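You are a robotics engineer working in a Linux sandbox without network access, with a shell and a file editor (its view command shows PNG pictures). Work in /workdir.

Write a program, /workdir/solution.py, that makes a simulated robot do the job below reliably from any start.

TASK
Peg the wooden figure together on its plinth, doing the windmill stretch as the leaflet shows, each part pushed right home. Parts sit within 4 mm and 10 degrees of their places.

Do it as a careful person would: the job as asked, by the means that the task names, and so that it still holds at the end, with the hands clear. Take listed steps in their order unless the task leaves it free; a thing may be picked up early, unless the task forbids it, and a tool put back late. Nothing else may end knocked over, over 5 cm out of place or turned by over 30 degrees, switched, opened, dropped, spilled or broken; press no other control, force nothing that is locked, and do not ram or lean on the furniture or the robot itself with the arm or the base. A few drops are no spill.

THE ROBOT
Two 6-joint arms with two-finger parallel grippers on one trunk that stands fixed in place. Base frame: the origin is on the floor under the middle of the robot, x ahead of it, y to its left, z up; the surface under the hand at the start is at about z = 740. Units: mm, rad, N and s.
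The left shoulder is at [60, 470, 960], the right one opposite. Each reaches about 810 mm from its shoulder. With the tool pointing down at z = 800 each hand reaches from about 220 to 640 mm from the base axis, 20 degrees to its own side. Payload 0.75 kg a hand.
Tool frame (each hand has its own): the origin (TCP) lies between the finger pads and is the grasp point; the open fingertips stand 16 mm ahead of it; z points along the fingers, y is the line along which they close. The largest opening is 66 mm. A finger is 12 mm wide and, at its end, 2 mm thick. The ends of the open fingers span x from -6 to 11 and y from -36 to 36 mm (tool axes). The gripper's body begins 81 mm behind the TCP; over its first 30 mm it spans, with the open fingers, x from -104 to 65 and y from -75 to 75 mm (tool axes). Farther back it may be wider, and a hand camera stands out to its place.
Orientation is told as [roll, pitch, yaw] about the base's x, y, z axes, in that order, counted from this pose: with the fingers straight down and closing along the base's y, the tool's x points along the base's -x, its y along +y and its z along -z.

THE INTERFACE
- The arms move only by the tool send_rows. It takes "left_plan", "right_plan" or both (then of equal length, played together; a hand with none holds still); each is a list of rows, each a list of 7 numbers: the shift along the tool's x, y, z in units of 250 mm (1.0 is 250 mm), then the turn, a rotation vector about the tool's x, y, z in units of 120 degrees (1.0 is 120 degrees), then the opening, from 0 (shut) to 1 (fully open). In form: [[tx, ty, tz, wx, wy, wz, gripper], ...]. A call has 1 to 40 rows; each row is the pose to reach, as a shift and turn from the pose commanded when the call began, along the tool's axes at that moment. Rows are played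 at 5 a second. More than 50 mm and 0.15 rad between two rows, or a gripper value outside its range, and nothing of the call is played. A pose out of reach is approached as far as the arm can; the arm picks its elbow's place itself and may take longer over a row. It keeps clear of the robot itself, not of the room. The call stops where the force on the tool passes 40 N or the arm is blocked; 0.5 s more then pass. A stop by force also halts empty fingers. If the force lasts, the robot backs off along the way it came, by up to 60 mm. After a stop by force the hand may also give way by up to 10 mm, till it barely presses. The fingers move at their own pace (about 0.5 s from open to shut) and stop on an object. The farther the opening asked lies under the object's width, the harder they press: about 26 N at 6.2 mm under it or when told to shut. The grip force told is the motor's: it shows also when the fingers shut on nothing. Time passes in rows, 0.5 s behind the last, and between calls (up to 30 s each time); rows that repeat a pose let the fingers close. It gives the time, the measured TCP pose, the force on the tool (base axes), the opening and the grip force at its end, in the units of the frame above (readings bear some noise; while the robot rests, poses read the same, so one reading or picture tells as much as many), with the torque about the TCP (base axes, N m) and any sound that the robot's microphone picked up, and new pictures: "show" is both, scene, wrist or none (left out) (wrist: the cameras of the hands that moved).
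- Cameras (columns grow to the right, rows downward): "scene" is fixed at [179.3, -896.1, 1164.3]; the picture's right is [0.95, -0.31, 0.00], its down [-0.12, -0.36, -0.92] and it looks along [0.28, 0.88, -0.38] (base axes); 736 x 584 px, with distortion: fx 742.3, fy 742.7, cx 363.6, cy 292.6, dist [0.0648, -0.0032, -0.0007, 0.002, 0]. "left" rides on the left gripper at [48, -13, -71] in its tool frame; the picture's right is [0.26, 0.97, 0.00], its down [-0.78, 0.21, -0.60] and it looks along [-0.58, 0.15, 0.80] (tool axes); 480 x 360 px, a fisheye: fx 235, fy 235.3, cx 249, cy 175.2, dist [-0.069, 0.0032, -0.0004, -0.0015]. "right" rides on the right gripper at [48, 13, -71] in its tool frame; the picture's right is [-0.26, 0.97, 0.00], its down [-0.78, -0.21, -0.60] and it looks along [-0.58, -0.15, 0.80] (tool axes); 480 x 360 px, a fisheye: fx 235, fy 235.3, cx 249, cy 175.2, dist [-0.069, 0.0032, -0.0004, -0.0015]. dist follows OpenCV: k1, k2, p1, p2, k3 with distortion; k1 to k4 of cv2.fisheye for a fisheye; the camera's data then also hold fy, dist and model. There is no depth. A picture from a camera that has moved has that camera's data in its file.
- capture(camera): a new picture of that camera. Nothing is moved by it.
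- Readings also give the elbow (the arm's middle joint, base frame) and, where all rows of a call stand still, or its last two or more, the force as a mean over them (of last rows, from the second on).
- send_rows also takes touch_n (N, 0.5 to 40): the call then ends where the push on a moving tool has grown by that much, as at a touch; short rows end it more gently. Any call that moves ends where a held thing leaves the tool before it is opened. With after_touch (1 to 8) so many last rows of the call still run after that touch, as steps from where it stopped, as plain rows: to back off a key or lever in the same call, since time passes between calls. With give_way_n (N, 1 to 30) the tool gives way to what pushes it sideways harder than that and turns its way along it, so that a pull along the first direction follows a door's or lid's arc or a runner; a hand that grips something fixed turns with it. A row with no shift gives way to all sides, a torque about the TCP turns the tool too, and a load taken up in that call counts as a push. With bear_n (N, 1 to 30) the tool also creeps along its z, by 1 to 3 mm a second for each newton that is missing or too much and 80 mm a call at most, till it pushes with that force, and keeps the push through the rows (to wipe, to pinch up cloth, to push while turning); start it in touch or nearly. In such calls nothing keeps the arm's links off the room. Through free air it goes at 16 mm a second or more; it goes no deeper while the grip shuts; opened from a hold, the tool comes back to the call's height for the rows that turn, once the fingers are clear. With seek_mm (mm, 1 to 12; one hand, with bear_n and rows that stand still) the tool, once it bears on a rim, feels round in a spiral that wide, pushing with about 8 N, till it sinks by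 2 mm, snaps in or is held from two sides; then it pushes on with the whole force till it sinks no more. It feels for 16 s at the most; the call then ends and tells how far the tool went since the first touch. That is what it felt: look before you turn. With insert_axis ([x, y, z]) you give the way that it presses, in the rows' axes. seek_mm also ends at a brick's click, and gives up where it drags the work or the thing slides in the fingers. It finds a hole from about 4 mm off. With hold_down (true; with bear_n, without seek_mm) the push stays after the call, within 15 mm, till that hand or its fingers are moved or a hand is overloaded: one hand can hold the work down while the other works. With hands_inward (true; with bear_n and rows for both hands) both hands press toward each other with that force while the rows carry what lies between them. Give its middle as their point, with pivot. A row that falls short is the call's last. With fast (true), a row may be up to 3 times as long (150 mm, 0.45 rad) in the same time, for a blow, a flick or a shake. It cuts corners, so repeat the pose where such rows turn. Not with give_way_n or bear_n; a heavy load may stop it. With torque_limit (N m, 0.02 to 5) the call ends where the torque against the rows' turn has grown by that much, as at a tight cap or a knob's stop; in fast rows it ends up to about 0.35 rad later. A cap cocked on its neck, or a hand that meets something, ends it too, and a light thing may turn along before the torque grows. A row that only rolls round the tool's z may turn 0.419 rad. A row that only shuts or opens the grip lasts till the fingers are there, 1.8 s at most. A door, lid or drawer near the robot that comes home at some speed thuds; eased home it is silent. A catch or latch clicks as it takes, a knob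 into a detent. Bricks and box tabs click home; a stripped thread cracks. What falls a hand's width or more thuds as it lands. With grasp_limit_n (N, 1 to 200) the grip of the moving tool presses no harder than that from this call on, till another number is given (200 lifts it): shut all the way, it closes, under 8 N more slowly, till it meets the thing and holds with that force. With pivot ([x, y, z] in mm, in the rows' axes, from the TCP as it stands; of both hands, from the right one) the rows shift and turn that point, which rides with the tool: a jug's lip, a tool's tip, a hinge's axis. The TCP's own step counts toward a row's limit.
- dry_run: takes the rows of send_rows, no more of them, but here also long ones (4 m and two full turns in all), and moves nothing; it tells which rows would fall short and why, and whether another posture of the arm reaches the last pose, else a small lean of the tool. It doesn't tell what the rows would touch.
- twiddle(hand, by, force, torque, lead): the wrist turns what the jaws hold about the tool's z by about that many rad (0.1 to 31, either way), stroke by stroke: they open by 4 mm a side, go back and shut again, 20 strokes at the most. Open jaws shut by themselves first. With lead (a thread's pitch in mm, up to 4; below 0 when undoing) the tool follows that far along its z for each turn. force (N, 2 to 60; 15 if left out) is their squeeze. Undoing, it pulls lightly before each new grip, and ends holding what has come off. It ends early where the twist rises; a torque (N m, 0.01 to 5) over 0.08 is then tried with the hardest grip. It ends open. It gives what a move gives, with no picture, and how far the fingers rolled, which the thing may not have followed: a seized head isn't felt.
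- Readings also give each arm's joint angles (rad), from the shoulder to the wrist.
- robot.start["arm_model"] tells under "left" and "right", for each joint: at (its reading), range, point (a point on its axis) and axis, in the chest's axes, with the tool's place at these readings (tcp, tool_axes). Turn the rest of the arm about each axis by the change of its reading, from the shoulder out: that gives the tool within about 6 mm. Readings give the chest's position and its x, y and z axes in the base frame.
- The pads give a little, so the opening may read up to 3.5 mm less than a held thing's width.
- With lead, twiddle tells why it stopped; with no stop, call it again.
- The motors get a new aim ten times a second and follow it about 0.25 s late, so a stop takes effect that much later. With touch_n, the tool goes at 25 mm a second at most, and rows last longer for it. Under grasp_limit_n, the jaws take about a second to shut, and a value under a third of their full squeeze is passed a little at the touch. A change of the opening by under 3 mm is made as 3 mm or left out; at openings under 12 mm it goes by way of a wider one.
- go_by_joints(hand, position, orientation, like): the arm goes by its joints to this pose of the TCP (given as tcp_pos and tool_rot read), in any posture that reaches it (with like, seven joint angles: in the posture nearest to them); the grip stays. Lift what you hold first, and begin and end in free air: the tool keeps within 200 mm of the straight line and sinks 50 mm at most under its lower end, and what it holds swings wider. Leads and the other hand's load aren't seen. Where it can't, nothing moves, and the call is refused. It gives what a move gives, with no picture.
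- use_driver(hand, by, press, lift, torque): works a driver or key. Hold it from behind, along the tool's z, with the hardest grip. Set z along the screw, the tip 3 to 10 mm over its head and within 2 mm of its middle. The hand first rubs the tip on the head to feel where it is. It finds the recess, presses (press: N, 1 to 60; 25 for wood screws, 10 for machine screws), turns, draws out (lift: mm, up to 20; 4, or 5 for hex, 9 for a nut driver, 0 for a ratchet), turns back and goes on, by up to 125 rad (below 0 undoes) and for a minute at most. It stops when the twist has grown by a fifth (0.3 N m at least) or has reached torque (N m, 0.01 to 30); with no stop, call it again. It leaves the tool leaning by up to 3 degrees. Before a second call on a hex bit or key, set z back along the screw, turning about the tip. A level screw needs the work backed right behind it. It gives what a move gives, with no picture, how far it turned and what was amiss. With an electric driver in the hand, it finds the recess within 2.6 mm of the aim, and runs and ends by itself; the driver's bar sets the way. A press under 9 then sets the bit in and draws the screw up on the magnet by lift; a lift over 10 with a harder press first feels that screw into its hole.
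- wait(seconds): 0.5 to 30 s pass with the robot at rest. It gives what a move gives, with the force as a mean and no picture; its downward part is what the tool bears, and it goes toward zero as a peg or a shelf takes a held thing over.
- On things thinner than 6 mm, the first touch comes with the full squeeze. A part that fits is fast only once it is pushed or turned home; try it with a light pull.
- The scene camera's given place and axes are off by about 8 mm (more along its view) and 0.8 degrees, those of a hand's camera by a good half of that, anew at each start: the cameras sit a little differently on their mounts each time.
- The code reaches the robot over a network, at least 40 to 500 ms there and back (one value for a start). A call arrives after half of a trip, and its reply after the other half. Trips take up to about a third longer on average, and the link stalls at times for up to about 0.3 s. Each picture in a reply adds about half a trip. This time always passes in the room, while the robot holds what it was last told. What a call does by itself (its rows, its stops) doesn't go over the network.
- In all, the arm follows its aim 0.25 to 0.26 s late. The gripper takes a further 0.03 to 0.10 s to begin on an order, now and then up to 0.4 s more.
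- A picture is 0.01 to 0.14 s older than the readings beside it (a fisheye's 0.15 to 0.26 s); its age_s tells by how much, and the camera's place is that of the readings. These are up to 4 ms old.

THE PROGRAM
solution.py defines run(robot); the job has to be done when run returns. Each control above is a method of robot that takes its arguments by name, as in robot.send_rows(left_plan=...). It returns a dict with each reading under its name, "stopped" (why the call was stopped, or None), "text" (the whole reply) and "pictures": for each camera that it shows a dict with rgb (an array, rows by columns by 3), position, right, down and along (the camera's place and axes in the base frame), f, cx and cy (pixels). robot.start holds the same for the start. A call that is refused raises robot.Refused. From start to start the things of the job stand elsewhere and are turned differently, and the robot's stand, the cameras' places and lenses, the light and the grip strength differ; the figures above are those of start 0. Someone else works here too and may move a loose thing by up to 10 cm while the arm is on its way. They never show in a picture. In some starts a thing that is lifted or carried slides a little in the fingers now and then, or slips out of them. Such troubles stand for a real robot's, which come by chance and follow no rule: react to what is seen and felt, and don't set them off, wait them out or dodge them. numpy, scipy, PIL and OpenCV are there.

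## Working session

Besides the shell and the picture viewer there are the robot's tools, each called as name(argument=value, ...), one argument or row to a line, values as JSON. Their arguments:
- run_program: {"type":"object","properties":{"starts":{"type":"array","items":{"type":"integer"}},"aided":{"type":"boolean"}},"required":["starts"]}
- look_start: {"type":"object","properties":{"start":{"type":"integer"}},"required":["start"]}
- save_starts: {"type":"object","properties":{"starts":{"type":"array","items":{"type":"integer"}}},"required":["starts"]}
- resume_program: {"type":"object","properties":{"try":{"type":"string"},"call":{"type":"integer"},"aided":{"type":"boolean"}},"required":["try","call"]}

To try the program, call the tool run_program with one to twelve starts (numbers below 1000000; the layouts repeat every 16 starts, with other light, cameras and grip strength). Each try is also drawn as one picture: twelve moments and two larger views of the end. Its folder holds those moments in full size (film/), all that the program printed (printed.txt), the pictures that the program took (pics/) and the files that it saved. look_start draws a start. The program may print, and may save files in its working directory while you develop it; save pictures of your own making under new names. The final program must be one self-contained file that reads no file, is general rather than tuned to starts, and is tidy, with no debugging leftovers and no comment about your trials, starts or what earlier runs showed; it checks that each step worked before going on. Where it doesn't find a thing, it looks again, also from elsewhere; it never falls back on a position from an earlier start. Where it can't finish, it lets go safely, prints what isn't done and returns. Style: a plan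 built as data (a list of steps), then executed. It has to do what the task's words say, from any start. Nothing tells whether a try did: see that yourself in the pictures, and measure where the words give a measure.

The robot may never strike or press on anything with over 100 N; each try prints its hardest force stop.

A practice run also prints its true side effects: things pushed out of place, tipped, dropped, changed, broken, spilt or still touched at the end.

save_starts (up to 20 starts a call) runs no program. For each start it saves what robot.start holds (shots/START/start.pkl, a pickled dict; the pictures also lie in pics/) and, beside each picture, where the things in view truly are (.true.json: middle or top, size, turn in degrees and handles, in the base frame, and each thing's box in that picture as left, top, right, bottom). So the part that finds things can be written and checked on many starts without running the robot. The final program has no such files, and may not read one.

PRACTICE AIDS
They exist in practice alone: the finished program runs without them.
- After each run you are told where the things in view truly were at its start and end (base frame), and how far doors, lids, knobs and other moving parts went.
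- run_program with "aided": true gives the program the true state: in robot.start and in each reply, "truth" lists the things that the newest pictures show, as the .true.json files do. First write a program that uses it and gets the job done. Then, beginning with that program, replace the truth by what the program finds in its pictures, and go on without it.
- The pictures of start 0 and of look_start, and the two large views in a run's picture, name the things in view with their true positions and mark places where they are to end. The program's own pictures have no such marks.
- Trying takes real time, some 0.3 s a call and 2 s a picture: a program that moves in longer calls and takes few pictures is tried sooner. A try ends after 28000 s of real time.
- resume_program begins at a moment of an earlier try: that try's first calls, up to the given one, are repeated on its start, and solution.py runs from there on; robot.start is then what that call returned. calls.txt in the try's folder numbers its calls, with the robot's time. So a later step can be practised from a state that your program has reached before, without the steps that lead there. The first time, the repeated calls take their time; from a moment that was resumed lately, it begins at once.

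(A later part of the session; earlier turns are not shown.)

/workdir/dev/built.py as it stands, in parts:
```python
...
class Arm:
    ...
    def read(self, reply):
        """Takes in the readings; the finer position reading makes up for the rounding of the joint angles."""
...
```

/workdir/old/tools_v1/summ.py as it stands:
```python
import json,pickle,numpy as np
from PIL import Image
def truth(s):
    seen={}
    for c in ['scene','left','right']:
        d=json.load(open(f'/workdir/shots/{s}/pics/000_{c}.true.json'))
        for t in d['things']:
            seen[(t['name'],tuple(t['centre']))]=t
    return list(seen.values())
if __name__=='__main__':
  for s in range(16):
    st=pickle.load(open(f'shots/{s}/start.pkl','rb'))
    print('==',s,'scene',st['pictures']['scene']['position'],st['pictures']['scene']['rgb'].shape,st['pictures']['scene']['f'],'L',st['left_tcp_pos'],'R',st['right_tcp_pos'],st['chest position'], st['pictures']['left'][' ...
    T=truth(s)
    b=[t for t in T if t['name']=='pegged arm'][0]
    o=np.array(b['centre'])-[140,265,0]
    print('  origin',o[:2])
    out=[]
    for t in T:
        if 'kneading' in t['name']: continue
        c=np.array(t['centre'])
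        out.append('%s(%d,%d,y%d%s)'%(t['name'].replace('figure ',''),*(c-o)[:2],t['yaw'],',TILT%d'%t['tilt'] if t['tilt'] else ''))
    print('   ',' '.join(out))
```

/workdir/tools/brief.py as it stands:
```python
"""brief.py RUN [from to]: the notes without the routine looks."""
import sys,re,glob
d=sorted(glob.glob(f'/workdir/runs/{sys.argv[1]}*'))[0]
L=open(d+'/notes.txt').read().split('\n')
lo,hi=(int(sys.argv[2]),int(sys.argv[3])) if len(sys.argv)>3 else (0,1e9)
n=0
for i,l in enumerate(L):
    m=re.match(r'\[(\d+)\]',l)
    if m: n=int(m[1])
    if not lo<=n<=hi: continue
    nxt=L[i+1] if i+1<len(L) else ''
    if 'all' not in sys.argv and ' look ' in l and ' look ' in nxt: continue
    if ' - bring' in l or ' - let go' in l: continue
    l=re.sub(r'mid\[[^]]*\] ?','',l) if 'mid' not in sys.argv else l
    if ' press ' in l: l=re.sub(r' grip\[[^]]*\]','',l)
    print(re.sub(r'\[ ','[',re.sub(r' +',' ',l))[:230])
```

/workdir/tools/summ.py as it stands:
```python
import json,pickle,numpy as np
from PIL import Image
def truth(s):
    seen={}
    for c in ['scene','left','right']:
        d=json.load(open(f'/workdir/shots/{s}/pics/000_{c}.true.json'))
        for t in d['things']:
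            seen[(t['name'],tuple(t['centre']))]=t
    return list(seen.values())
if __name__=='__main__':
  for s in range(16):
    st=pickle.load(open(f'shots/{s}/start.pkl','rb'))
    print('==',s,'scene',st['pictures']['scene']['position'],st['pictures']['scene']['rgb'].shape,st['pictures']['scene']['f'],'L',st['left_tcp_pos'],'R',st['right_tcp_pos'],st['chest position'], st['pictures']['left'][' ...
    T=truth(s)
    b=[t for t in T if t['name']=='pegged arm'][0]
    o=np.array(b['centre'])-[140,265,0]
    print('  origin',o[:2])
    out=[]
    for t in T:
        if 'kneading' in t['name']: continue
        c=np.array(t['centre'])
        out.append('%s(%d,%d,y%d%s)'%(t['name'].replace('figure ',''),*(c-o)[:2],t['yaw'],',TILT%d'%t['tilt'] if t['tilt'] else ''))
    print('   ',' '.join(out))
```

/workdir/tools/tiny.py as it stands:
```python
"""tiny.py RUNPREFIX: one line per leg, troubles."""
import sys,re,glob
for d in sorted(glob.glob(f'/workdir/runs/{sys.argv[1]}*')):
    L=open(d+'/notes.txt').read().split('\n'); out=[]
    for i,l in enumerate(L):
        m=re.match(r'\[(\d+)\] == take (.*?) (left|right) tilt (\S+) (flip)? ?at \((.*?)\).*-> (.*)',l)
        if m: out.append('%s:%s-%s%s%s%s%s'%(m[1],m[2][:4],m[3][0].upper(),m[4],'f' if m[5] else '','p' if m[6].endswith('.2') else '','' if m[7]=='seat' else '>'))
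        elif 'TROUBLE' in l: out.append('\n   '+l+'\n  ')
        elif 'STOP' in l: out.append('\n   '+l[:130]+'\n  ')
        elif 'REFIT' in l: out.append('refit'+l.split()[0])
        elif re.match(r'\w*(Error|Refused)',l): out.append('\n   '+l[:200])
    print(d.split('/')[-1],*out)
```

```bash
cd /workdir; cat > tools/tries.py <<'EOF'
"""tries.py RUNPREFIX: pecks for each pegging."""
import sys,re,glob,collections
R=collections.defaultdict(list)
for pre in sys.argv[1:]:
  for d in sorted(glob.glob(f'/workdir/runs/{pre}*')):
    L=open(d+'/notes.txt').read().split('\n'); kind=None; n=0
    for l in L+['== take end']:
        if '== take' in l:
            if kind and n: R[kind].append((n,'' if done else 'x',d.split('start')[-1]))
            m=re.search(r'== take (.*?) (left|right).*-> seat',l); kind=m[1] if m else None; n=0; done=False; over=False
        if kind and not over:
            if 'LOWER [6]' in l: n+=1
            if kind=='head' and ' neck ' in l: n+=1
            if 'let go' in l: done=over=True
            if 'TROUBLE' in l: over=True
for k,v in R.items(): print(k,len(v),*['%s:%d%s'%(s,n,x) for n,x,s in v if n>1 or x])
EOF
python3 tools/tiny.py 032; python3 tools/tries.py 032; python3 tools/brief.py 032_start34 30 130
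```

```text
032_start32 21:head-R30> 53:shoe-R15f 115:shoe-R30f 156:shin-R45 200:shin-R15 239:thig-L45 284:thig-R45 325:hip -R20 365:pegg-L45 408:trun-L35> refit[425] refit[428] 446:trun-R35 refit[464] refit[467] refit[470] refit[473] refit[476] refit[490] refit[495] 519:wris-R60 559:head-R30 refit[617] refit[617] refit[617] refit[617] refit[617] refit[617] refit[617] refit[617] refit[617] refit[617] refit[617]
032_start34 41:shoe-R0 117:shoe-R0 refit[120] 
   [120] TROUBLE the shoe is not where it should be
   122:shoe-L10p> 152:shoe-R45 refit[188] 214:shin-R45 253:shin-L30> 284:shin-R45 324:thig-R45 364:thig-R45 401:hip -R0 455:pegg-L45 497:trun-R45 536:wris-R60 
   [536] TROUBLE there is no clear way for the right arm
   541:wris-R45 583:head-R45 refit[654] refit[654] refit[654] refit[654] refit[654] refit[654] refit[654] refit[654] refit[654] refit[654] refit[654]
shoe 4 32:3 34:3 34:2
shin 4
thigh 4
hip block 2 34:2
pegged arm 2
trunk 2 32:2
wristband arm 2
head 2 32:10 34:14
[31] look 
[31] find shin 1.15 12 views [511.9 110.2 787.5] tilt 0 true [503 110 787] yaw95 tilt0 foot749
[31] find head 1.10 12 views [557.6 -166. 780. ] tilt 0 true [549 -166 780] yaw219 tilt0 foot749
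[34] look 
[34] find head 1.16 13 views [557.5 -166.3 780. ] tilt 0 true [549 -166 780] yaw219 tilt0 foot749
[34] find shoe 1.05 13 views [364.6 -4.7 766.7] tilt 0 true [361 -4 766] yaw126 tilt0 foot749
[36] look 
[36] find shoe 1.01 14 views [369.9 -4.2 766.4] tilt 0 true [361 -4 766] yaw126 tilt0 foot749
[36] find shoe 0.67 14 views [279.8 -244.3 766.5] tilt 0 true [276 -243 766] yaw-79 tilt0 foot749
[38] look 
[38] find shoe 0.77 14 views [283. -244.2 766.4] tilt 0 true [276 -243 766] yaw-79 tilt0 foot749
[40] look 
[40] find shoe 0.94 14 views [283.4 -244.3 766.4] tilt 0 true [276 -243 766] yaw-79 tilt0 foot749
[41] look BAD shoe:12/80
[41] == take shoe right tilt 0 at (-2, 0, 16.5) t=125 -> seat
[50] look 51/71 shoe grip[0. 0.2 -0.7 -0.7 0.2 -0.2] true [275 -243 767] yaw-79 tilt0 foot749 
[50] holds 28.6 grip [32.5, 33.4]
[51] inch [1.2 1. 0.3 -1. 0.7 -0.4] dq [2.5 1. -22.5 -6.4 42.1 14. ] ov0.0
[52] inch [0.4 2.4 -0.9 -1.5 1.8 0.6] dq [1. 1.1 -18.4 11.6 38.4 -26. ] ov0.0
[53] inch [2. -0.8 0.1 -3.4 3.5 -0.8] dq [-8.6 -0.5 -31.1 -4.9 75.1 19. ] ov0.0
[54] inch [-0.3 0.6 2.9 0.4 -0.1 0.6] dq [4. -109.6 64.7 10. -46.7 -28. ] ov0.0
[55] look 62/72 shoe grip[0.2 0.3 -0.7 -0.7 0.5 -0.2] true [275 -243 802] yaw-78 tilt1 foot784 
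[61] look 49/73 30/42 shoe rel[-1.7 1.6 22.1 1.5 0.9 0.4] grip[0.3 0.3 -0.5 -0.6 0.7 -0.4] true [450 -140 807] yaw0 tilt2 foot789 BAD board:154/529
[62] inch [0.8 -0.2 -0.6 -0.5 0.5 -0.5] dq [-4. -0.3 28.4 -5. -46.5 14. ] ov0.0
[64] look 49/73 25/37 shoe rel[0.6 -0.4 14.5 0.5 0.4 -0.4] grip[0.2 0.3 -0.5 -0.7 0.7 -0.4] true [451 -142 799] yaw-1 tilt1 foot781 BAD board:154/529
[65] inch [0.6 -0.5 0.8 -0.4 0.5 0.3] dq [-0.3 -0.3 1.4 -0.1 -0.4 -13. ] ov0.0
[66] inch [0.7 -0.4 0.6 -0.4 0.5 -0.1] dq [0.1 -0.1 0.6 0. -1.5 7. ] ov0.0
[67] inch [0.5 -0.5 0.5 -0.4 0.5 -0.1] dq [0.1 -0.2 1. 0. -0.7 0. ] ov0.0
[68] inch [-0.4 0.4 -1.3 -0.3 0.4 -0.1] dq [2.2 -0. 6.5 0.1 -9.4 2. ] ov0.0
[69] inch [-0.3 1. 2.5 0. -0.3 0.3] dq [1.6 -1.1 15.6 -3.1 -27. -3. ] ov0.0
[69] LOWER [6] -> 8.5 [-0.2 1. ] F [-1.7 -1.1 2.9] shoe rel[-0.2 1. 8.5 -0.3 -0. 0.3] grip[0.2 0.3 -0.5 -0.7 0.7 -0.4]
[70] inch [0.1 0.5 3.7 0.8 -0.8 -0.2] dq [-2.9 -7.6 21.6 4.7 -30. 5. ] ov0.0
[70] LOWER (3, 0, -1.5) -> 6.7 [0.4 0.8] F [1.6 0.3 -1.2] shoe rel[0.4 0.8 6.7 -0.8 -0.8 -0.2] grip[0.2 0.3 -0.5 -0.7 0.7 -0.4]
[73] look 46/72 30/39 shoe rel[-0.2 0.4 5.4 -1. -0.9 -0.4] grip[0.3 0.3 -0.7 -0.7 0.5 -0.3] true [450 -142 790] yaw-1 tilt1 foot772 BAD board:151/529
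[73] PUSH False
[74] inch [0.9 1.1 1.4 -0.4 0.4 0. ] dq [0.8 1.2 -24.6 -0.4 32.7 0. ] ov0.0
[75] inch [0.2 0.4 -1.8 -0.7 0.8 0. ] dq [-0.1 0.3 -7.3 -0. 16.6 0. ] ov0.0
[76] inch [-1.3 0.2 -1. -0.2 0.1 0.2] dq [0.4 0.1 -3.4 -1.9 10.6 -9. ] ov0.0
[77] inch [1.1 0.9 3.4 0. 0.2 -0.2] dq [-2.9 0.5 -17.2 3.4 15.4 2. ] ov0.0
[78] inch [-0.4 -1.1 -0.8 -0.3 -0. 0.1] dq [1.2 -1.1 17.7 -7.3 -15.6 0. ] ov0.0
[79] inch [-0.7 0.9 -0.9 0.3 0. 0.1] dq [0.3 -0. 0.3 9.1 -5.8 -4. ] ov0.0
[81] look 47/72 26/37 shoe rel[-0.4 0.4 14.3 0.2 -0.3 0. ] grip[0.3 0.2 -0.6 -0.8 0.6 -0.3] true [451 -141 799] yaw-1 tilt0 foot782 BAD board:153/529
[82] inch [0.6 -0.8 0.6 -0. -0.2 -0.1] dq [-0.2 -0.6 2. -10.1 -2.7 6. ] ov0.0
[83] inch [-0.7 0.2 0.7 0.2 0.1 -0.2] dq [0.5 -0.6 0.5 7.2 1.8 0. ] ov0.0
[84] inch [-0.2 -0.8 -0.4 -0.1 -0.3 0.2] dq [1.1 -0.1 4.3 -9.3 -5.7 -2. ] ov0.0
[85] inch [0.4 2.1 -0.1 0.6 -0.4 0.2] dq [0.4 0.6 -2.3 9.2 -8.5 -4. ] ov0.0
[86] inch [0.1 -0.3 2.6 0.6 -0.9 -0.4] dq [-1.4 -3. 23.4 -5.8 -27.7 13. ] ov0.0
[86] LOWER [6] -> 8.6 [0.5 -0. ] F [1.8 3. 4.3] shoe rel[0.7 -0.5 8.6 -0.9 -0.6 -0.4] grip[0.3 0.2 -0.6 -0.8 0.6 -0.3]
[87] inch [-0.4 -0.1 4.4 1.1 -1.3 -0.3] dq [0.1 -6. 16.5 2. -21. -2. ] ov0.0
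[87] LOWER (3, 0, -1.5) -> 7.4 [0.1 0.3] F [1.8 -0.8 -4.6] shoe rel[0.3 -0.2 7.4 -1.3 -1.1 -0.3] grip[0.3 0.2 -0.6 -0.8 0.6 -0.3]
[90] look 47/72 31/40 shoe rel[-0.2 -0.1 5.5 -1.2 -1.4 -0.1] grip[0.2 0.2 -0.4 -0.8 0.7 -0.3] true [450 -142 790] yaw-1 tilt2 foot772 BAD board:154/529
[90] PUSH False
[91] inch [0.7 -1.3 1.6 -0.7 0.8 0. ] dq [-2.7 1.1 -25.1 0.1 42.3 -4. ] ov0.0
[92] inch [0.3 0.6 -1.5 -0.7 0.7 -0.5] dq [4.1 -0. -7. -2.3 7. 14. ] ov0.0
[95] look 46/72 28/37 shoe rel[0.4 -1.1 23.6 0.8 1.3 0.3] grip[0.3 0.3 -0.5 -0.7 0.6 -0.3] true [452 -142 808] yaw0 tilt2 foot790 BAD board:151/529
[96] inch [-0.5 1.3 0.4 -0.3 0.5 -0.4] dq [-0.1 -0.3 29.6 12. -44. 8. ] ov0.0
[97] inch [-0.1 -0.7 -1.5 -0.5 0.3 0.1] dq [-1.4 -0.4 7.9 -5.8 -8.1 -7. ] ov0.0
[98] inch [0.5 0.8 2.2 -0.1 0.8 0.1] dq [-2.4 1.2 -15.9 11.6 17.6 -8. ] ov0.0
[99] inch [0.9 -1.2 -2.1 -0.4 0.1 -0.4] dq [1.3 -1.2 18. -14.3 -23.4 17. ] ov0.0
[101] look 48/72 31/40 shoe rel[0.3 -1.9 13. 0. 0.4 -0.4] grip[0.3 0.3 -0.6 -0.7 0.6 -0.4] true [451 -143 798] yaw-1 tilt1 foot780 BAD board:153/530
[102] inch [0.1 1.3 2.1 -0.1 0.4 0.3] dq [1.4 -0.3 -9.3 9.8 10.8 -16. ] ov0.0
[103] inch [0.5 0. 0.6 -0.3 0.1 -0.2] dq [0.3 -0. 5.9 -7.9 -7.1 13. ] ov0.0
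[104] inch [-0.7 0.7 -0.1 -0.1 0.4 0.4] dq [0. -0.3 2.8 7. -1.9 -13. ] ov0.0
[105] inch [-0.8 -1.3 -1.7 -0.4 0.2 -0.5] dq [-0.5 0.1 5.9 -7.2 -3.3 18. ] ov0.0
[106] inch [0.1 0.4 1.3 0.4 -0.5 0.4] dq [0.3 -0.4 17.1 3.1 -36.7 -16. ] ov0.0
[106] LOWER [6] -> 7.3 [0.3 0.6] F [4.7 1.4 0.9] shoe rel[-0.5 0.1 7.3 -0.5 -0.4 0.4] grip[0.3 0.3 -0.6 -0.7 0.6 -0.4]
[107] inch [0.5 0.6 1. 0.8 -1. -0.3] dq [-0.4 -0.5 13.4 -0.1 -24.3 12. ] ov0.0
[108] inch [0.2 0.1 0.5 1.2 -1.3 0. ] dq [-1.2 -0.7 14.5 2.3 -21.2 -7. ] ov0.0
[109] inch [0.4 -0.1 1.3 1.3 -1.4 0.1] dq [-0.4 -0.7 4.1 -0.2 -6.7 -1. ] ov0.0
[109] LOWER (3, 0, -1.5) -> -0.2 [0.9 0.4] F [-0.6 1. 6.5] shoe rel[0.1 -0.1 -0.2 -1.4 -1.3 0. ] grip[0.3 0.3 -0.6 -0.7 0.6 -0.4]
[112] look 42/72 19/26 shoe rel[0.3 -0.1 -0.3 -0.3 -0.9 0.4] grip[0. 0.1 -0.2 -0.4 2.1 -0.8] true [451 -142 785] yaw-1 tilt0 foot767 BAD board:153/530
[112] PUSH True
[114] plinth [0.3 -0.4 0.1 0. -0. -0.1] true [410 -175 763] yaw0 tilt0 foot749
[117] look BAD board:154/533
[117] == take shoe right tilt 0 at (-2, 0, 16.5) t=232 -> seat
[120] look 0/77 shoe tilt0.1 true [384 72 766] yaw127 tilt0 foot749 
[120] REFIT 0.01
[120] TROUBLE the shoe is not where it should be
[122] look BAD board:157/532
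[122] find shoe 0.64 1 views [372.6 73. 766.5] tilt 84 true [384 72 766] yaw127 tilt0 foot749
[122] find shoe 1.40 1 views [393. 71.5 766.2] tilt 0 true [384 72 766] yaw127 tilt0 foot749
[122] == take shoe left tilt 10 at (0, 0, 32.2) t=250 -> [366. 28.8 748.8]
```

View /workdir/runs/032_start32/film.png

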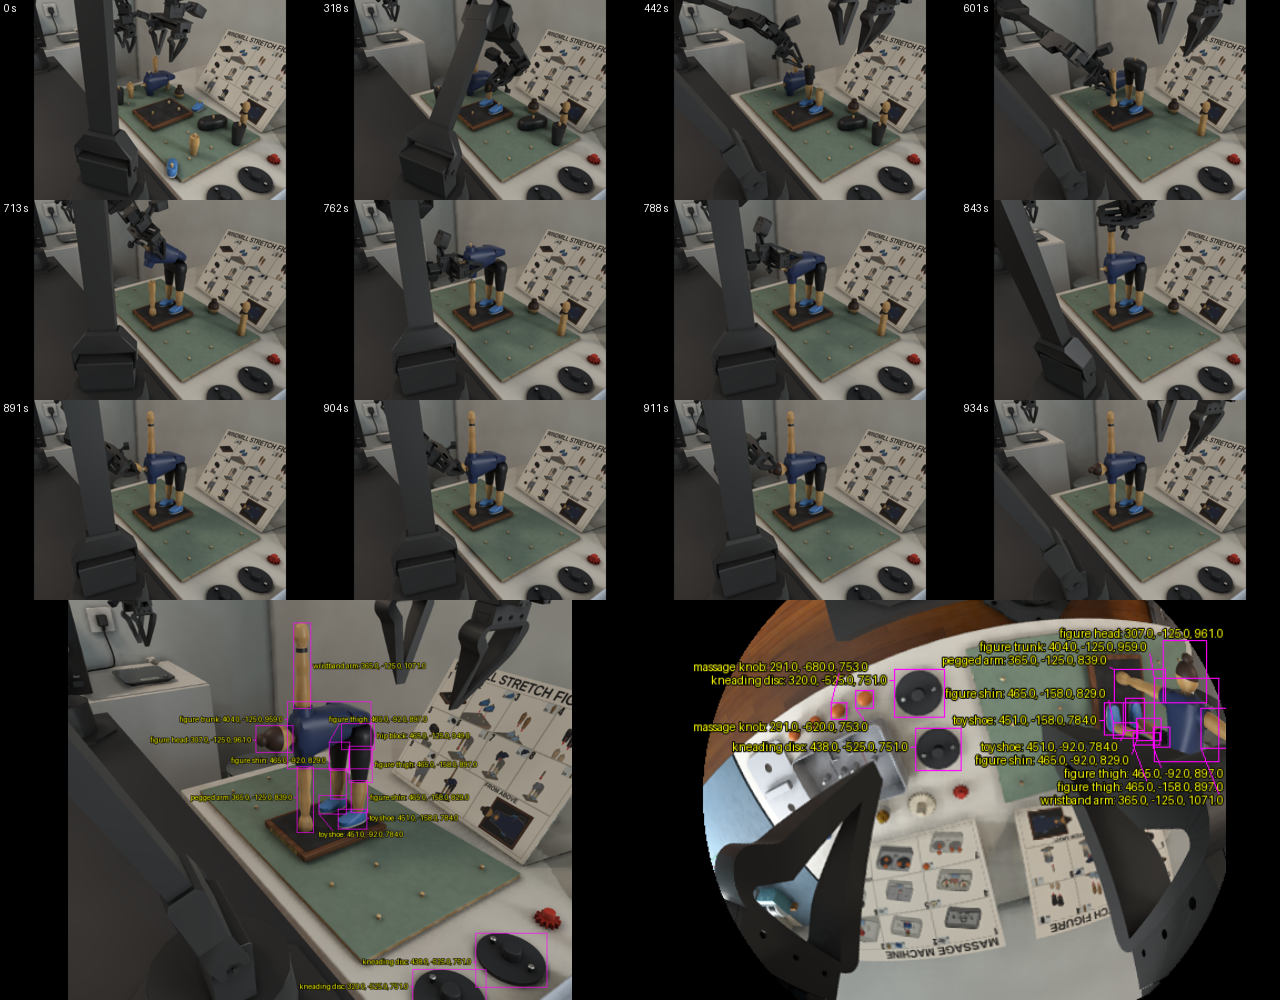

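```bash
cd /workdir; python3 tools/brief.py 032_start32 408 520 all | grep -v inch | cut -c1-200; python3 tools/brief.py 032_start34 528 545 | cut -c1-200
```

```text
[408] look 
[408] == take trunk left tilt 35 at (33, 0, 50) t=623 -> [287.3 -24.3 757.5]
[410] look 139/176 trunk tilt0.2 true [498 50 807] yaw0 tilt0 foot749 
[412] look 104/165 trunk tilt0.2 true [498 50 807] yaw0 tilt0 foot749 
[414] look 88/123 trunk tilt0.2 true [498 50 807] yaw0 tilt0 foot749 
[417] look 84/119 trunk grip[1.2 -0.6 -0.6 0.4 0.4 -0. ] true [499 50 808] yaw0 tilt0 foot749 
[417] holds 65.0 grip [24.8, 25.0]
[422] look 91/121 trunk grip[1.1 -0.5 -0.4 0.3 0.2 -0. ] true [498 51 829] yaw0 tilt1 foot769 
[425] look 22/127 10/73 trunk rel[-22.1 -3.7 42.7 0.5 4.6 2.3] grip[3.2 -1.7 -0.7 1.4 1.6 -4.6] true [341 -9 818] yaw20 tilt56 foot714 
[425] REFIT 0.17
[428] look 10/122 4/59 trunk rel[-6.8 -1.1 15.8 -0.9 -0.7 0.8] grip[2.8 -1.8 -0. 1.1 1.2 -4.9] true [348 -10 789] yaw15 tilt29 foot696 
[428] REFIT 0.76
[428] look 115/132 50/71 trunk rel[0.3 1.1 1. 0.2 -3.9 -3.4] grip[6.1 -0.3 16.1 1.1 2.4 0.4] true [348 -10 789] yaw15 tilt29 foot696 
[431] look 114/135 49/72 trunk rel[-1.6 3.4 0.1 0.5 -1.5 1. ] grip[6. -0.3 16.2 1.1 2.3 0.4] true [343 -3 789] yaw20 tilt29 foot696 
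[434] look 114/136 58/74 trunk rel[-5.4 -1.4 10.3 0.2 -1.1 1.1] grip[5.9 -0.3 16.2 1. 2.2 0.4] true [346 -7 800] yaw21 tilt29 foot707 
[440] LOWER (2, -1, -3) -> 0.3 [1.3 -0.8] F [1.4 -1.2 7.8] trunk rel[0.7 -1.2 0.8 0.1 -0.2 0.1] grip[5.9 -0.3 16.2 1. 2.2 0.4]
[444] plinth [-0.1 0.1 0.3 0. 0. -0.1] true [410 -125 763] yaw0 tilt0 foot749
[445] look 115/151 trunk rel[-0.3 -0. 0.6 0.5 0.1 0.3] true [346 -6 789] yaw20 tilt29 foot696 
[446] look 
[446] == take trunk right tilt 35 at (33, 0, 50) t=677 -> seat
[449] look 139/174 trunk tilt29.6 true [346 -6 789] yaw20 tilt29 foot696 
[451] look 136/176 trunk tilt29.6 true [346 -6 789] yaw20 tilt29 foot696 
[453] look 98/140 trunk tilt29.6 true [346 -6 789] yaw20 tilt29 foot697 
[456] look 104/140 trunk grip[2. -0.6 0.1 0.6 0.6 -0.2] true [346 -5 789] yaw20 tilt29 foot696 
[456] holds 65.2 grip [24.6, 25.3]
[461] look 108/140 trunk grip[1.9 -0.8 0.1 0.8 0.6 -0.1] true [345 -8 812] yaw20 tilt30 foot718 
[464] look 29/152 6/100 trunk rel[-1.2 0.2 46. 3.5 -2.1 -2.7] grip[-0.4 0.5 -1.1 1.8 4.2 2.6] true [410 -127 998] yaw0 tilt27 foot906 
[464] REFIT 0.77
[464] look 112/144 75/88 trunk rel[-16.8 -1.1 62.9 26.1 -1.3 0.9] grip[2.1 -0.2 -24.1 0.5 27.8 0. ] true [410 -127 998] yaw0 tilt27 foot906 
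[467] look 51/142 21/94 trunk rel[-1.8 1.6 27.6 6.2 3. -2.2] grip[2.3 -0.2 -23.9 0.4 28.4 0.1] true [408 -121 982] yaw-2 tilt12 foot905 
[467] REFIT 0.74
[467] look 101/146 79/96 trunk rel[-6.6 1.8 31.5 11.5 3. -2.3] grip[1.3 -0.3 -30. 0.3 33.8 -0.2] true [408 -121 982] yaw-2 tilt12 foot905 
[470] look 29/144 10/95 trunk rel[0. 1.2 22.5 1.6 2.4 -2.5] grip[1.2 -0.4 -30. 0.5 33.8 -0.2] true [406 -123 979] yaw-2 tilt10 foot906 
[470] REFIT 0.74
[470] look 98/143 82/90 trunk rel[-6.9 1.8 27.4 9.7 2. -2.9] grip[-0.8 -0.3 -38.2 0.5 42. -0.2] true [406 -123 979] yaw-2 tilt10 foot906 
[473] look 17/148 8/97 trunk rel[0.6 1.2 21.6 0.5 1.5 -2.5] grip[-0.7 -0.5 -37.9 0.4 42.3 -0.3] true [405 -124 979] yaw-2 tilt10 foot906 
[473] REFIT 0.74
[473] look 104/153 84/89 trunk rel[-8.4 2.2 27.6 10.2 0.7 -2.9] grip[-4.7 -0.1 -47.9 0.5 52.1 0.2] true [405 -124 979] yaw-2 tilt10 foot906 
[476] look 51/151 32/73 trunk rel[0.6 1.1 21.1 -0. 1.1 -2.6] grip[-4.7 -0.2 -48.2 1. 52.6 0.3] true [404 -124 980] yaw-2 tilt3 foot917 
[476] REFIT 0.68
[476] look 79/123 72/80 trunk rel[-2.3 1.3 23.1 2.8 0.9 -1.7] grip[-6.5 -0.1 -51.1 0. 55.5 -0. ] true [404 -124 980] yaw-2 tilt3 foot917 
[480] look 78/122 65/72 trunk rel[-1.5 -1.3 16.2 1.9 -0. 1.1] grip[-6.6 -0.1 -51.3 0.1 55.7 -0. ] true [404 -126 974] yaw1 tilt2 foot913 
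[485] LOWER [6] -> 7.3 [-0. 1.] F [0.1 3.5 -0.2] trunk rel[-1.6 -1. 10.1 3.1 -0.1 2.3] grip[-6.6 -0.1 -51.3 0.1 55.7 -0. ]
[487] LOWER (3, 0, -1.5) -> 3.4 [0.6 -0.2] F [-0.8 0.7 6.2] trunk rel[-1.2 -2.6 6.7 3.8 -0.2 2.9] grip[-6.6 -0.1 -51.3 0.1 55.7 -0. ]
[490] look 47/134 32/76 trunk rel[-3. -2.6 3. 0.1 -0.5 5.1] grip[-2.8 -0.1 -51.1 -2. 51.7 -1.3] true [404 -126 965] yaw3 tilt5 foot898 
[490] REFIT 0.74
[490] look 101/145 67/77 trunk rel[5.5 -2.5 2.3 -4.9 -0.4 2.5] grip[-2.6 -0.4 -42.6 0.4 46.7 -0.3] true [404 -126 965] yaw3 tilt5 foot898 
[490] PUSH False
[495] look 55/151 37/85 trunk rel[-0.3 0.3 16.4 -1.2 -0.2 -1.1] grip[-2.9 -0.3 -42.9 0.6 47.5 -0.1] true [402 -125 977] yaw0 tilt1 foot916 
[495] REFIT 0.71
[495] look 100/153 76/85 trunk rel[-3. 0.5 18. 1.3 -0.3 -0.9] grip[-4. -0.2 -45.7 0.4 50. -0.1] true [402 -125 977] yaw0 tilt1 foot916 
[498] look 105/154 70/74 trunk rel[1.2 2.1 21.1 -1.7 -0.2 -1.4] grip[-4.1 -0.2 -45.7 0.5 50.1 -0. ] true [403 -124 982] yaw-1 tilt2 foot920 
[504] look 105/153 73/83 trunk rel[0.7 2. 15.4 -0.4 -0.1 -0.5] grip[-4.2 -0.3 -45.9 0.6 50.3 0. ] true [404 -123 975] yaw0 tilt1 foot916 
[506] LOWER [6] -> 6.9 [0.3 0.6] F [0.1 0.8 -0.9] trunk rel[-0.1 -0.3 7.7 0.8 -0. 0.5] grip[-4.2 -0.3 -45.9 0.6 50.3 0. ]
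[509] LOWER (3, 0, -1.5) -> -0.1 [-0.1 0.6] F [-0.1 -1.3 5.7] trunk rel[-1. -1.5 1.4 1.8 0.3 1.7] grip[-4.2 -0.3 -45.9 0.6 50.3 0. ]
[512] look 114/154 66/82 trunk rel[-1.3 -1.5 0.7 0.5 0.1 2. ] grip[-3.4 -0.2 -44.6 0.4 48.8 -0.1] true [403 -125 960] yaw2 tilt0 foot901 
[512] PUSH True
[516] plinth [-0.1 0.1 0.3 0. 0. -0. ] true [410 -125 763] yaw0 tilt0 foot749
[518] look 72/119 60/74 trunk rel[-0.2 -0.3 0.3 0.1 -0.2 -0.1] true [403 -125 959] yaw1 tilt0 foot901 
[519] look 
[519] == take wristband arm right tilt 60 at (0, 0, 62) t=786 -> seat
[529] look 103/157 70/93 trunk rel[0.8 -1.6 0.3 0.2 -0.6 1.5] grip[-1.3 -0.1 -0.4 0.4 0.4 0.1] true [406 -176 960] yaw2 tilt0 foot901 
[529] PUSH True
[531] inch [1.4 0.7 1.4 -0.6 -0.1 -1.3] dq [18.1 -0.4 -15.7 11.9 45.6 4. ] ov0.0
[532] inch [-0.5 -0.2 -1.2 -2.3 -0.3 -2. ] dq [13.7 -0.7 -21.5 12.8 53.3 -25. ] ov0.0
[533] plinth [0.4 -0. 0.3 0. -0. 0. ] true [410 -175 763] yaw0 tilt0 foot749
[536] look 
[536] == take wristband arm right tilt 60 at (0, 0, 62) t=826 -> seat
[536] TROUBLE there is no clear way for the right arm
[541] look 
[541] == take wristband arm right tilt 45 at (0, 0, 62) t=842 -> seat
```

```bash
cd /workdir; cat tools/plantest.py; cat tools/sub.py; python3 - <<'EOF'
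import re,glob
# where did real drops land?
for d in sorted(glob.glob('/workdir/runs/02[0-9]*'))+sorted(glob.glob('/workdir/runs/03*')):
    try: L=open(d+'/notes.txt').read().split('\n')
    except: continue
    for i,l in enumerate(L):
        if 'left the fingers' in l or 'leaves' in l or ('STOP' in l and 'held' in l):
            t=[x for x in L[:i] if '== take' in x][-1:]
            f=[x for x in L[i:i+25] if ' find ' in x][:3]
            print(d.split('/')[-1],l[:100],t, *['\n      '+x for x in f])
EOF
```

```text
import sys; sys.path[:0]=['/workdir/dev','/workdir/tools']
from harness import *
from summ import truth
def world_of(s):
    class F: pass
    f=F(); f.start=pickle.load(open(f'/workdir/shots/{s}/start.pkl','rb')); w=World(f); T=truth(s)
    o=[np.array(t['centre'])-[140,265,72] for t in T if t['name']=='pegged arm'][0]
    w.board=w.add('board',None,frame(o),doubt(1,.01)); w.plinth=w.add('plinth',w.board,frame(o),doubt(1,.01))
    for t in T:
        if t['name'] in KIND and t['name']!='weighted plinth':
            k=KIND[t['name']]; P=truth_pose(t)
            if t['tilt'] and k=='trunk':
                P=frame(R=rot_z(np.radians(t['yaw']+90)))@RESTS[k]; P=shifted(P,(np.array(t['centre'])-carry(P,[38,0,58.5]))*[1,1,0]+[0,0,749])
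            elif t['tilt']: continue
            w.add(k,w.board,P,doubt(1,.01))
    return w
def txt(plan):
    return '+'.join('%s%d%s%s'%(l.arm.hand[0].upper(),l.hold.tilt,'f'*l.hold.flip,'p'*(l.hold.width<9)) for l in plan[1])+'(%.0f)'%plan[0]
if __name__=='__main__':
  for s in map(int,sys.argv[1:]):
    w=world_of(s); out=[]; t0=time.time(); first=[Thing(w.belief,t.kind,t.pose) for t in w.things[2:]]; index={t:i for i,t in enumerate(w.things[2:])}
    for step in STEPS:
        seat=w.plinth.pose@step.place
        ps=[p for p in w.things if p.kind==step.kind and p.carrier is w.board]
        if not ps: part=w.add(step.kind,w.board,np.eye(4),doubt(1,.01)); out.append('?')
        else:
            plan,part=min([(plan_carry(w,p,seat,standing(w,p)),p) for p in ps],key=lambda x:x[0][0]); out.append(step.kind[:4]+':'+txt(plan))
            if plan[0]>25: out[-1]+='/early:'+txt(plan_carry(w,part,seat,w.things[:2]+[g for i,g in enumerate(first) if i!=index[part]],standing(w,part)))
        part.put(w.plinth,seat,doubt(1,.01))
    print(s,*[o for o in out if '+' in o or 'inf' in o or '?' in o],'%.0fs'%(time.time()-t0),flush=True)
def sub(f,a,b):
    s=open('/workdir/dev/'+f).read(); assert s.count(a)==1,(f,a,s.count(a)); open('/workdir/dev/'+f,'w').write(s.replace(a,b))
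028_start32 [111]    STOP stopped in row 7 (right hand): the held thing left the tool; the commanded pose is now ['[99] == take shoe right tilt 30 flip at (-2, 0, 16.5) t=161 -> seat'] 
      [116]    find shoe 1.17 1 views [ 543.2 -176.5  767.3] tilt 0 true [ 542 -178  766] yaw6 tilt0 foot749
028_start32 [569]    STOP stopped in row 15 (right hand): the held thing left the tool; the commanded pose is no ['[550] == take trunk right tilt 35  at (33, 0, 50) t=868 -> seat'] 
      [573]    find trunk 0.78 1 views [293.5 -33.6 798.5] tilt 173 true [315  -7 783] yaw124 tilt82 foot722 
      [573]    find trunk 0.82 1 views [305.7 -19.2 791.9] tilt 89 true [315  -7 783] yaw124 tilt82 foot722 
      [575]    find trunk 0.91 2 views [292.6  -9.7 796.5] tilt 172 true [315  -7 783] yaw124 tilt82 foot722
028_start36 [80]    STOP stopped in row 7 (right hand): the held thing left the tool; the commanded pose is now  ['[61] == take shoe right tilt 15 flip at (-2, 0, 16.5) t=101 -> seat'] 
      [84]    find shoe 0.40 1 views [ 290.4 -478.3  749.9] tilt 151 true [ 509 -351  764] yaw120 tilt90 foot748 
      [84]    find shoe 1.08 1 views [ 488.4 -361.5  781.6] tilt 86 true [ 509 -351  764] yaw120 tilt90 foot748 
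      [86]    find shoe 0.64 2 views [677.5 -51.5 751.3] tilt 115 true [501 -92 784] yaw-2 tilt0 foot767
028_start36 [569]    STOP stopped in row 8 (right hand): the held thing left the tool; the commanded pose is now ['[549] == take trunk right tilt 45  at (33, 0, 50) t=746 -> seat'] 
      [573]    find trunk 0.75 1 views [363.4   3.3 805.1] tilt 157 true [386  24 789] yaw42 tilt29 foot697 
      [573]    find trunk 0.75 1 views [355.3  -9.1 810.7] tilt 159 true [386  24 789] yaw42 tilt29 foot697 
      [575]    find trunk 1.08 2 views [383.4  28.1 787.8] tilt 30 true [386  24 789] yaw42 tilt29 foot697
028_start39 [780]    STOP stopped in row 29 (right hand): the held thing left the tool; the commanded pose is no ['[765] == take head right tilt 30  at (0, 0, 26) t=1172 -> seat'] 
      [784]    find head 0.93 1 views [ 318.4 -248.7  769. ] tilt 89 true [ 322 -262  768] yaw111 tilt104 foot733 
      [784]    find head 0.88 1 views [ 317.9 -251.2  768.2] tilt 95 true [ 322 -262  768] yaw111 tilt104 foot733 
      [786]    find head 1.26 2 views [ 327.3 -258.4  766.1] tilt 102 true [ 322 -262  768] yaw111 tilt104 foot733
```

```bash
cd /workdir; for s in 32 36; do python3 tools/brief.py 028_start$s 495 572 all | grep -E "trunk|STOP|holds" | cut -c1-190 | tail -22; echo; done; for d in runs/028* runs/032*; do echo $d $(grep -A12 "== take trunk" $d/notes.txt | grep holds | cut -d' ' -f5-) $(grep -E "look.*trunk.*grip" $d/notes.txt | tail -1 | grep -o "grip\[[^]]*\]"); done
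```

```text
[524] look 96/149 trunk tilt0.2 true [498 50 807] yaw0 tilt0 foot749 
[526] look 84/122 trunk tilt0.1 true [499 50 807] yaw0 tilt0 foot749 
[529] look 86/118 trunk grip[-0.6 1.1 -0.4 -0.6 -0.4 0.7] true [499 50 808] yaw0 tilt0 foot749 
[529] holds 64.7 grip [24.7, 25.0]
[534] look 100/135 trunk grip[-0.9 0.8 0.2 -0.5 -1.1 0.8] true [496 52 824] yaw0 tilt1 foot764 
[537] look 109/126 55/63 trunk rel[-16.2 -1.3 36.8 -1.1 0.3 -0. ] grip[-1.1 0.7 0.2 -0.5 -1.4 0.8] true [348 16 830] yaw40 tilt28 foot739 
[539] look 104/125 trunk rel[-10.3 -2. 16.1 0.1 0.6 -0.9] grip[-1. 0.7 0.2 -0.5 -1.4 0.8] true [346 13 807] yaw40 tilt29 foot715 
[542] look 103/124 46/61 trunk rel[-3.2 0.2 5.5 0.2 0.2 0.4] grip[-1. 0.7 0.2 -0.5 -1.3 0.8] true [345 15 795] yaw41 tilt29 foot702 
[543] press [-2.1 2.4 0. ] open 64.6 trunk rel[1.8 -3. 0.9 -0.4 -0.1 -0.4]
[544] press [3.1 -3.5 9.1] open 64.6 trunk rel[1.8 -3.5 0.8 -0.4 0.1 -0.4]
[545] press [-4.1 4.1 0. ] open 64.6 trunk rel[1.3 -4.6 1.6 -0.5 -0. -0.7]
[549] look 131/162 trunk rel[-0.6 -0.6 0.4 1.1 0.4 -0.5] true [350 12 789] yaw40 tilt29 foot696 BAD shoe:11/37
[550] == take trunk right tilt 35 at (33, 0, 50) t=868 -> seat
[553] look 151/202 trunk tilt29.6 true [350 12 789] yaw40 tilt29 foot696 
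[555] look 143/185 trunk tilt29.6 true [350 12 789] yaw40 tilt29 foot696 
[557] look 110/156 trunk tilt29.6 true [350 12 789] yaw40 tilt29 foot696 
[559] look 97/140 trunk tilt29.6 true [350 12 789] yaw40 tilt29 foot697 
[561] look 98/146 trunk tilt29.6 true [351 12 789] yaw40 tilt29 foot696 
[564] look 108/146 trunk grip[0.5 -0.1 -1. -0.2 -0. -0. ] true [350 12 789] yaw40 tilt29 foot697 
[564] holds 64.9 grip [24.8, 24.8]
[568] look 111/145 trunk grip[0.7 -0.2 -1.1 -0.2 -0. -0.1] true [347 8 811] yaw40 tilt30 foot718 
[569] STOP stopped in row 15 (right hand): the held thing left the tool; the commanded pose is now the measured one

[519] holds 64.7 grip [23.1, 22.1]
[524] look 86/122 trunk grip[0.1 0.4 0.7 -0.2 -0.1 0.4] true [547 50 825] yaw0 tilt1 foot766 
[527] look 94/123 43/54 trunk rel[-18.2 -0.8 37. -0.7 -0. 0. ] grip[0.1 0.4 0.6 -0.2 -0.1 0.4] true [397 35 831] yaw40 tilt27 foot740 
[529] look 98/122 trunk rel[-9.3 -1.6 16.2 -0.1 0.5 -0.2] grip[0. 0.4 0.6 -0.1 -0.1 0.5] true [396 33 808] yaw40 tilt28 foot716 BAD shoe:9/34
[532] look 96/122 27/48 trunk rel[-1.8 2.6 2.9 0.2 -0.7 -0. ] grip[0. 0.4 0.6 -0.1 -0.1 0.4] true [394 36 792] yaw40 tilt28 foot700 
[535] look 96/121 34/55 trunk rel[-2. -3.9 6.2 -0.4 0.6 -0.3] grip[-0. 0.4 0.6 -0.1 -0.1 0.4] true [399 32 796] yaw40 tilt28 foot704 
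[538] look 96/120 27/44 trunk rel[-1. 5.3 0.6 0.6 -0.7 0.5] grip[-0. 0.4 0.3 -0.1 0.3 0.5] true [392 38 789] yaw40 tilt29 foot696 
[541] look 97/121 35/51 trunk rel[-3.2 -1.6 5.7 -0.1 0.3 -0.2] grip[-0. 0.5 0.2 -0.2 0.4 0.5] true [396 33 796] yaw40 tilt28 foot704 
[542] press [2.6 -3.6 1.2] open 64.7 trunk rel[-2.1 -1. 3.1 0.4 0.5 0.1]
[543] press [0.1 0.1 1. ] open 64.7 trunk rel[-1.2 -1.6 1.4 0.4 0.5 0.1]
[544] press [3.7 -5.1 1.6] open 64.7 trunk rel[-1.4 -2. 1.3 0.5 0.7 0.4]
[548] look 136/172 trunk rel[-0.8 -0.2 1.2 0.6 0.1 0.7] true [396 33 789] yaw41 tilt29 foot696 
[549] == take trunk right tilt 45 at (33, 0, 50) t=746 -> seat
[552] look 163/200 trunk tilt29.5 true [396 33 789] yaw41 tilt29 foot696 
[554] look 144/171 trunk tilt29.6 true [396 33 789] yaw41 tilt29 foot696 
[556] look 134/188 trunk tilt29.5 true [396 33 789] yaw41 tilt29 foot696 
[558] look 141/171 trunk tilt29.5 true [396 33 789] yaw41 tilt29 foot696 
[560] look 99/144 trunk tilt29.6 true [396 33 789] yaw41 tilt29 foot696 
[563] look 90/139 trunk grip[0.5 0.2 0.7 0.4 0.5 0.6] true [396 34 789] yaw41 tilt29 foot697 
[563] holds 64.7 grip [23.3, 23.2]
[568] look 98/138 trunk grip[0.6 0.1 1. 0.7 0.2 0.8] true [394 31 808] yaw41 tilt30 foot714 
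[569] STOP stopped in row 8 (right hand): the held thing left the tool; the commanded pose is now the measured one

runs/028_start32 holds 64.7 grip [24.7, 25.0] holds 64.9 grip [24.8, 24.8] grip[ 0.7 -0.2 -1.1 -0.2 -0. -0.1]
runs/028_start33 holds 64.4 grip [32.9, 32.8] holds 65.0 grip [32.8, 32.7] holds 65.0 grip [33.1, 33.2] holds 65.0 grip [33.3, 33.2] grip[ 4.5 0.6 -7.3 -0.1 7.9 0.3]
runs/028_start34 holds 64.4 grip [32.7, 33.5] grip[ 1.5 0.6 -7.4 0.2 7.7 0.6]
runs/028_start35
runs/028_start36 holds 64.7 grip [23.1, 22.1] holds 64.7 grip [23.3, 23.2] holds 64.7 grip [22.9, 22.9] grip[ 0.3 0.1 -0.5 -0.4 0.6 0. ]
runs/028_start38 holds 65.1 grip [30.3, 31.2] grip[ 0.4 -0.5 2.6 -0. -3.3 -0.7]
runs/028_start39 holds 64.8 grip [28.9, 29.2] holds 64.5 grip [29.3, 28.7] holds 64.5 grip [29.0, 28.9] grip[-2.9 0.2 0.8 0.2 0.7 0. ]
runs/028_start40 holds 63.7 grip [33.4, 32.8] holds 64.9 grip [33.5, 32.8] grip[ 0.4 0.4 -1.8 -0.2 1.1 0. ]
runs/032_start32 holds 65.0 grip [24.8, 25.0] holds 65.2 grip [24.6, 25.3] grip[ -3.4 -0.2 -44.6 0.4 48.8 -0.1]
runs/032_start34 holds 64.2 grip [33.1, 32.7] grip[-1.3 -0.1 -0.4 0.4 0.4 0.1]
```

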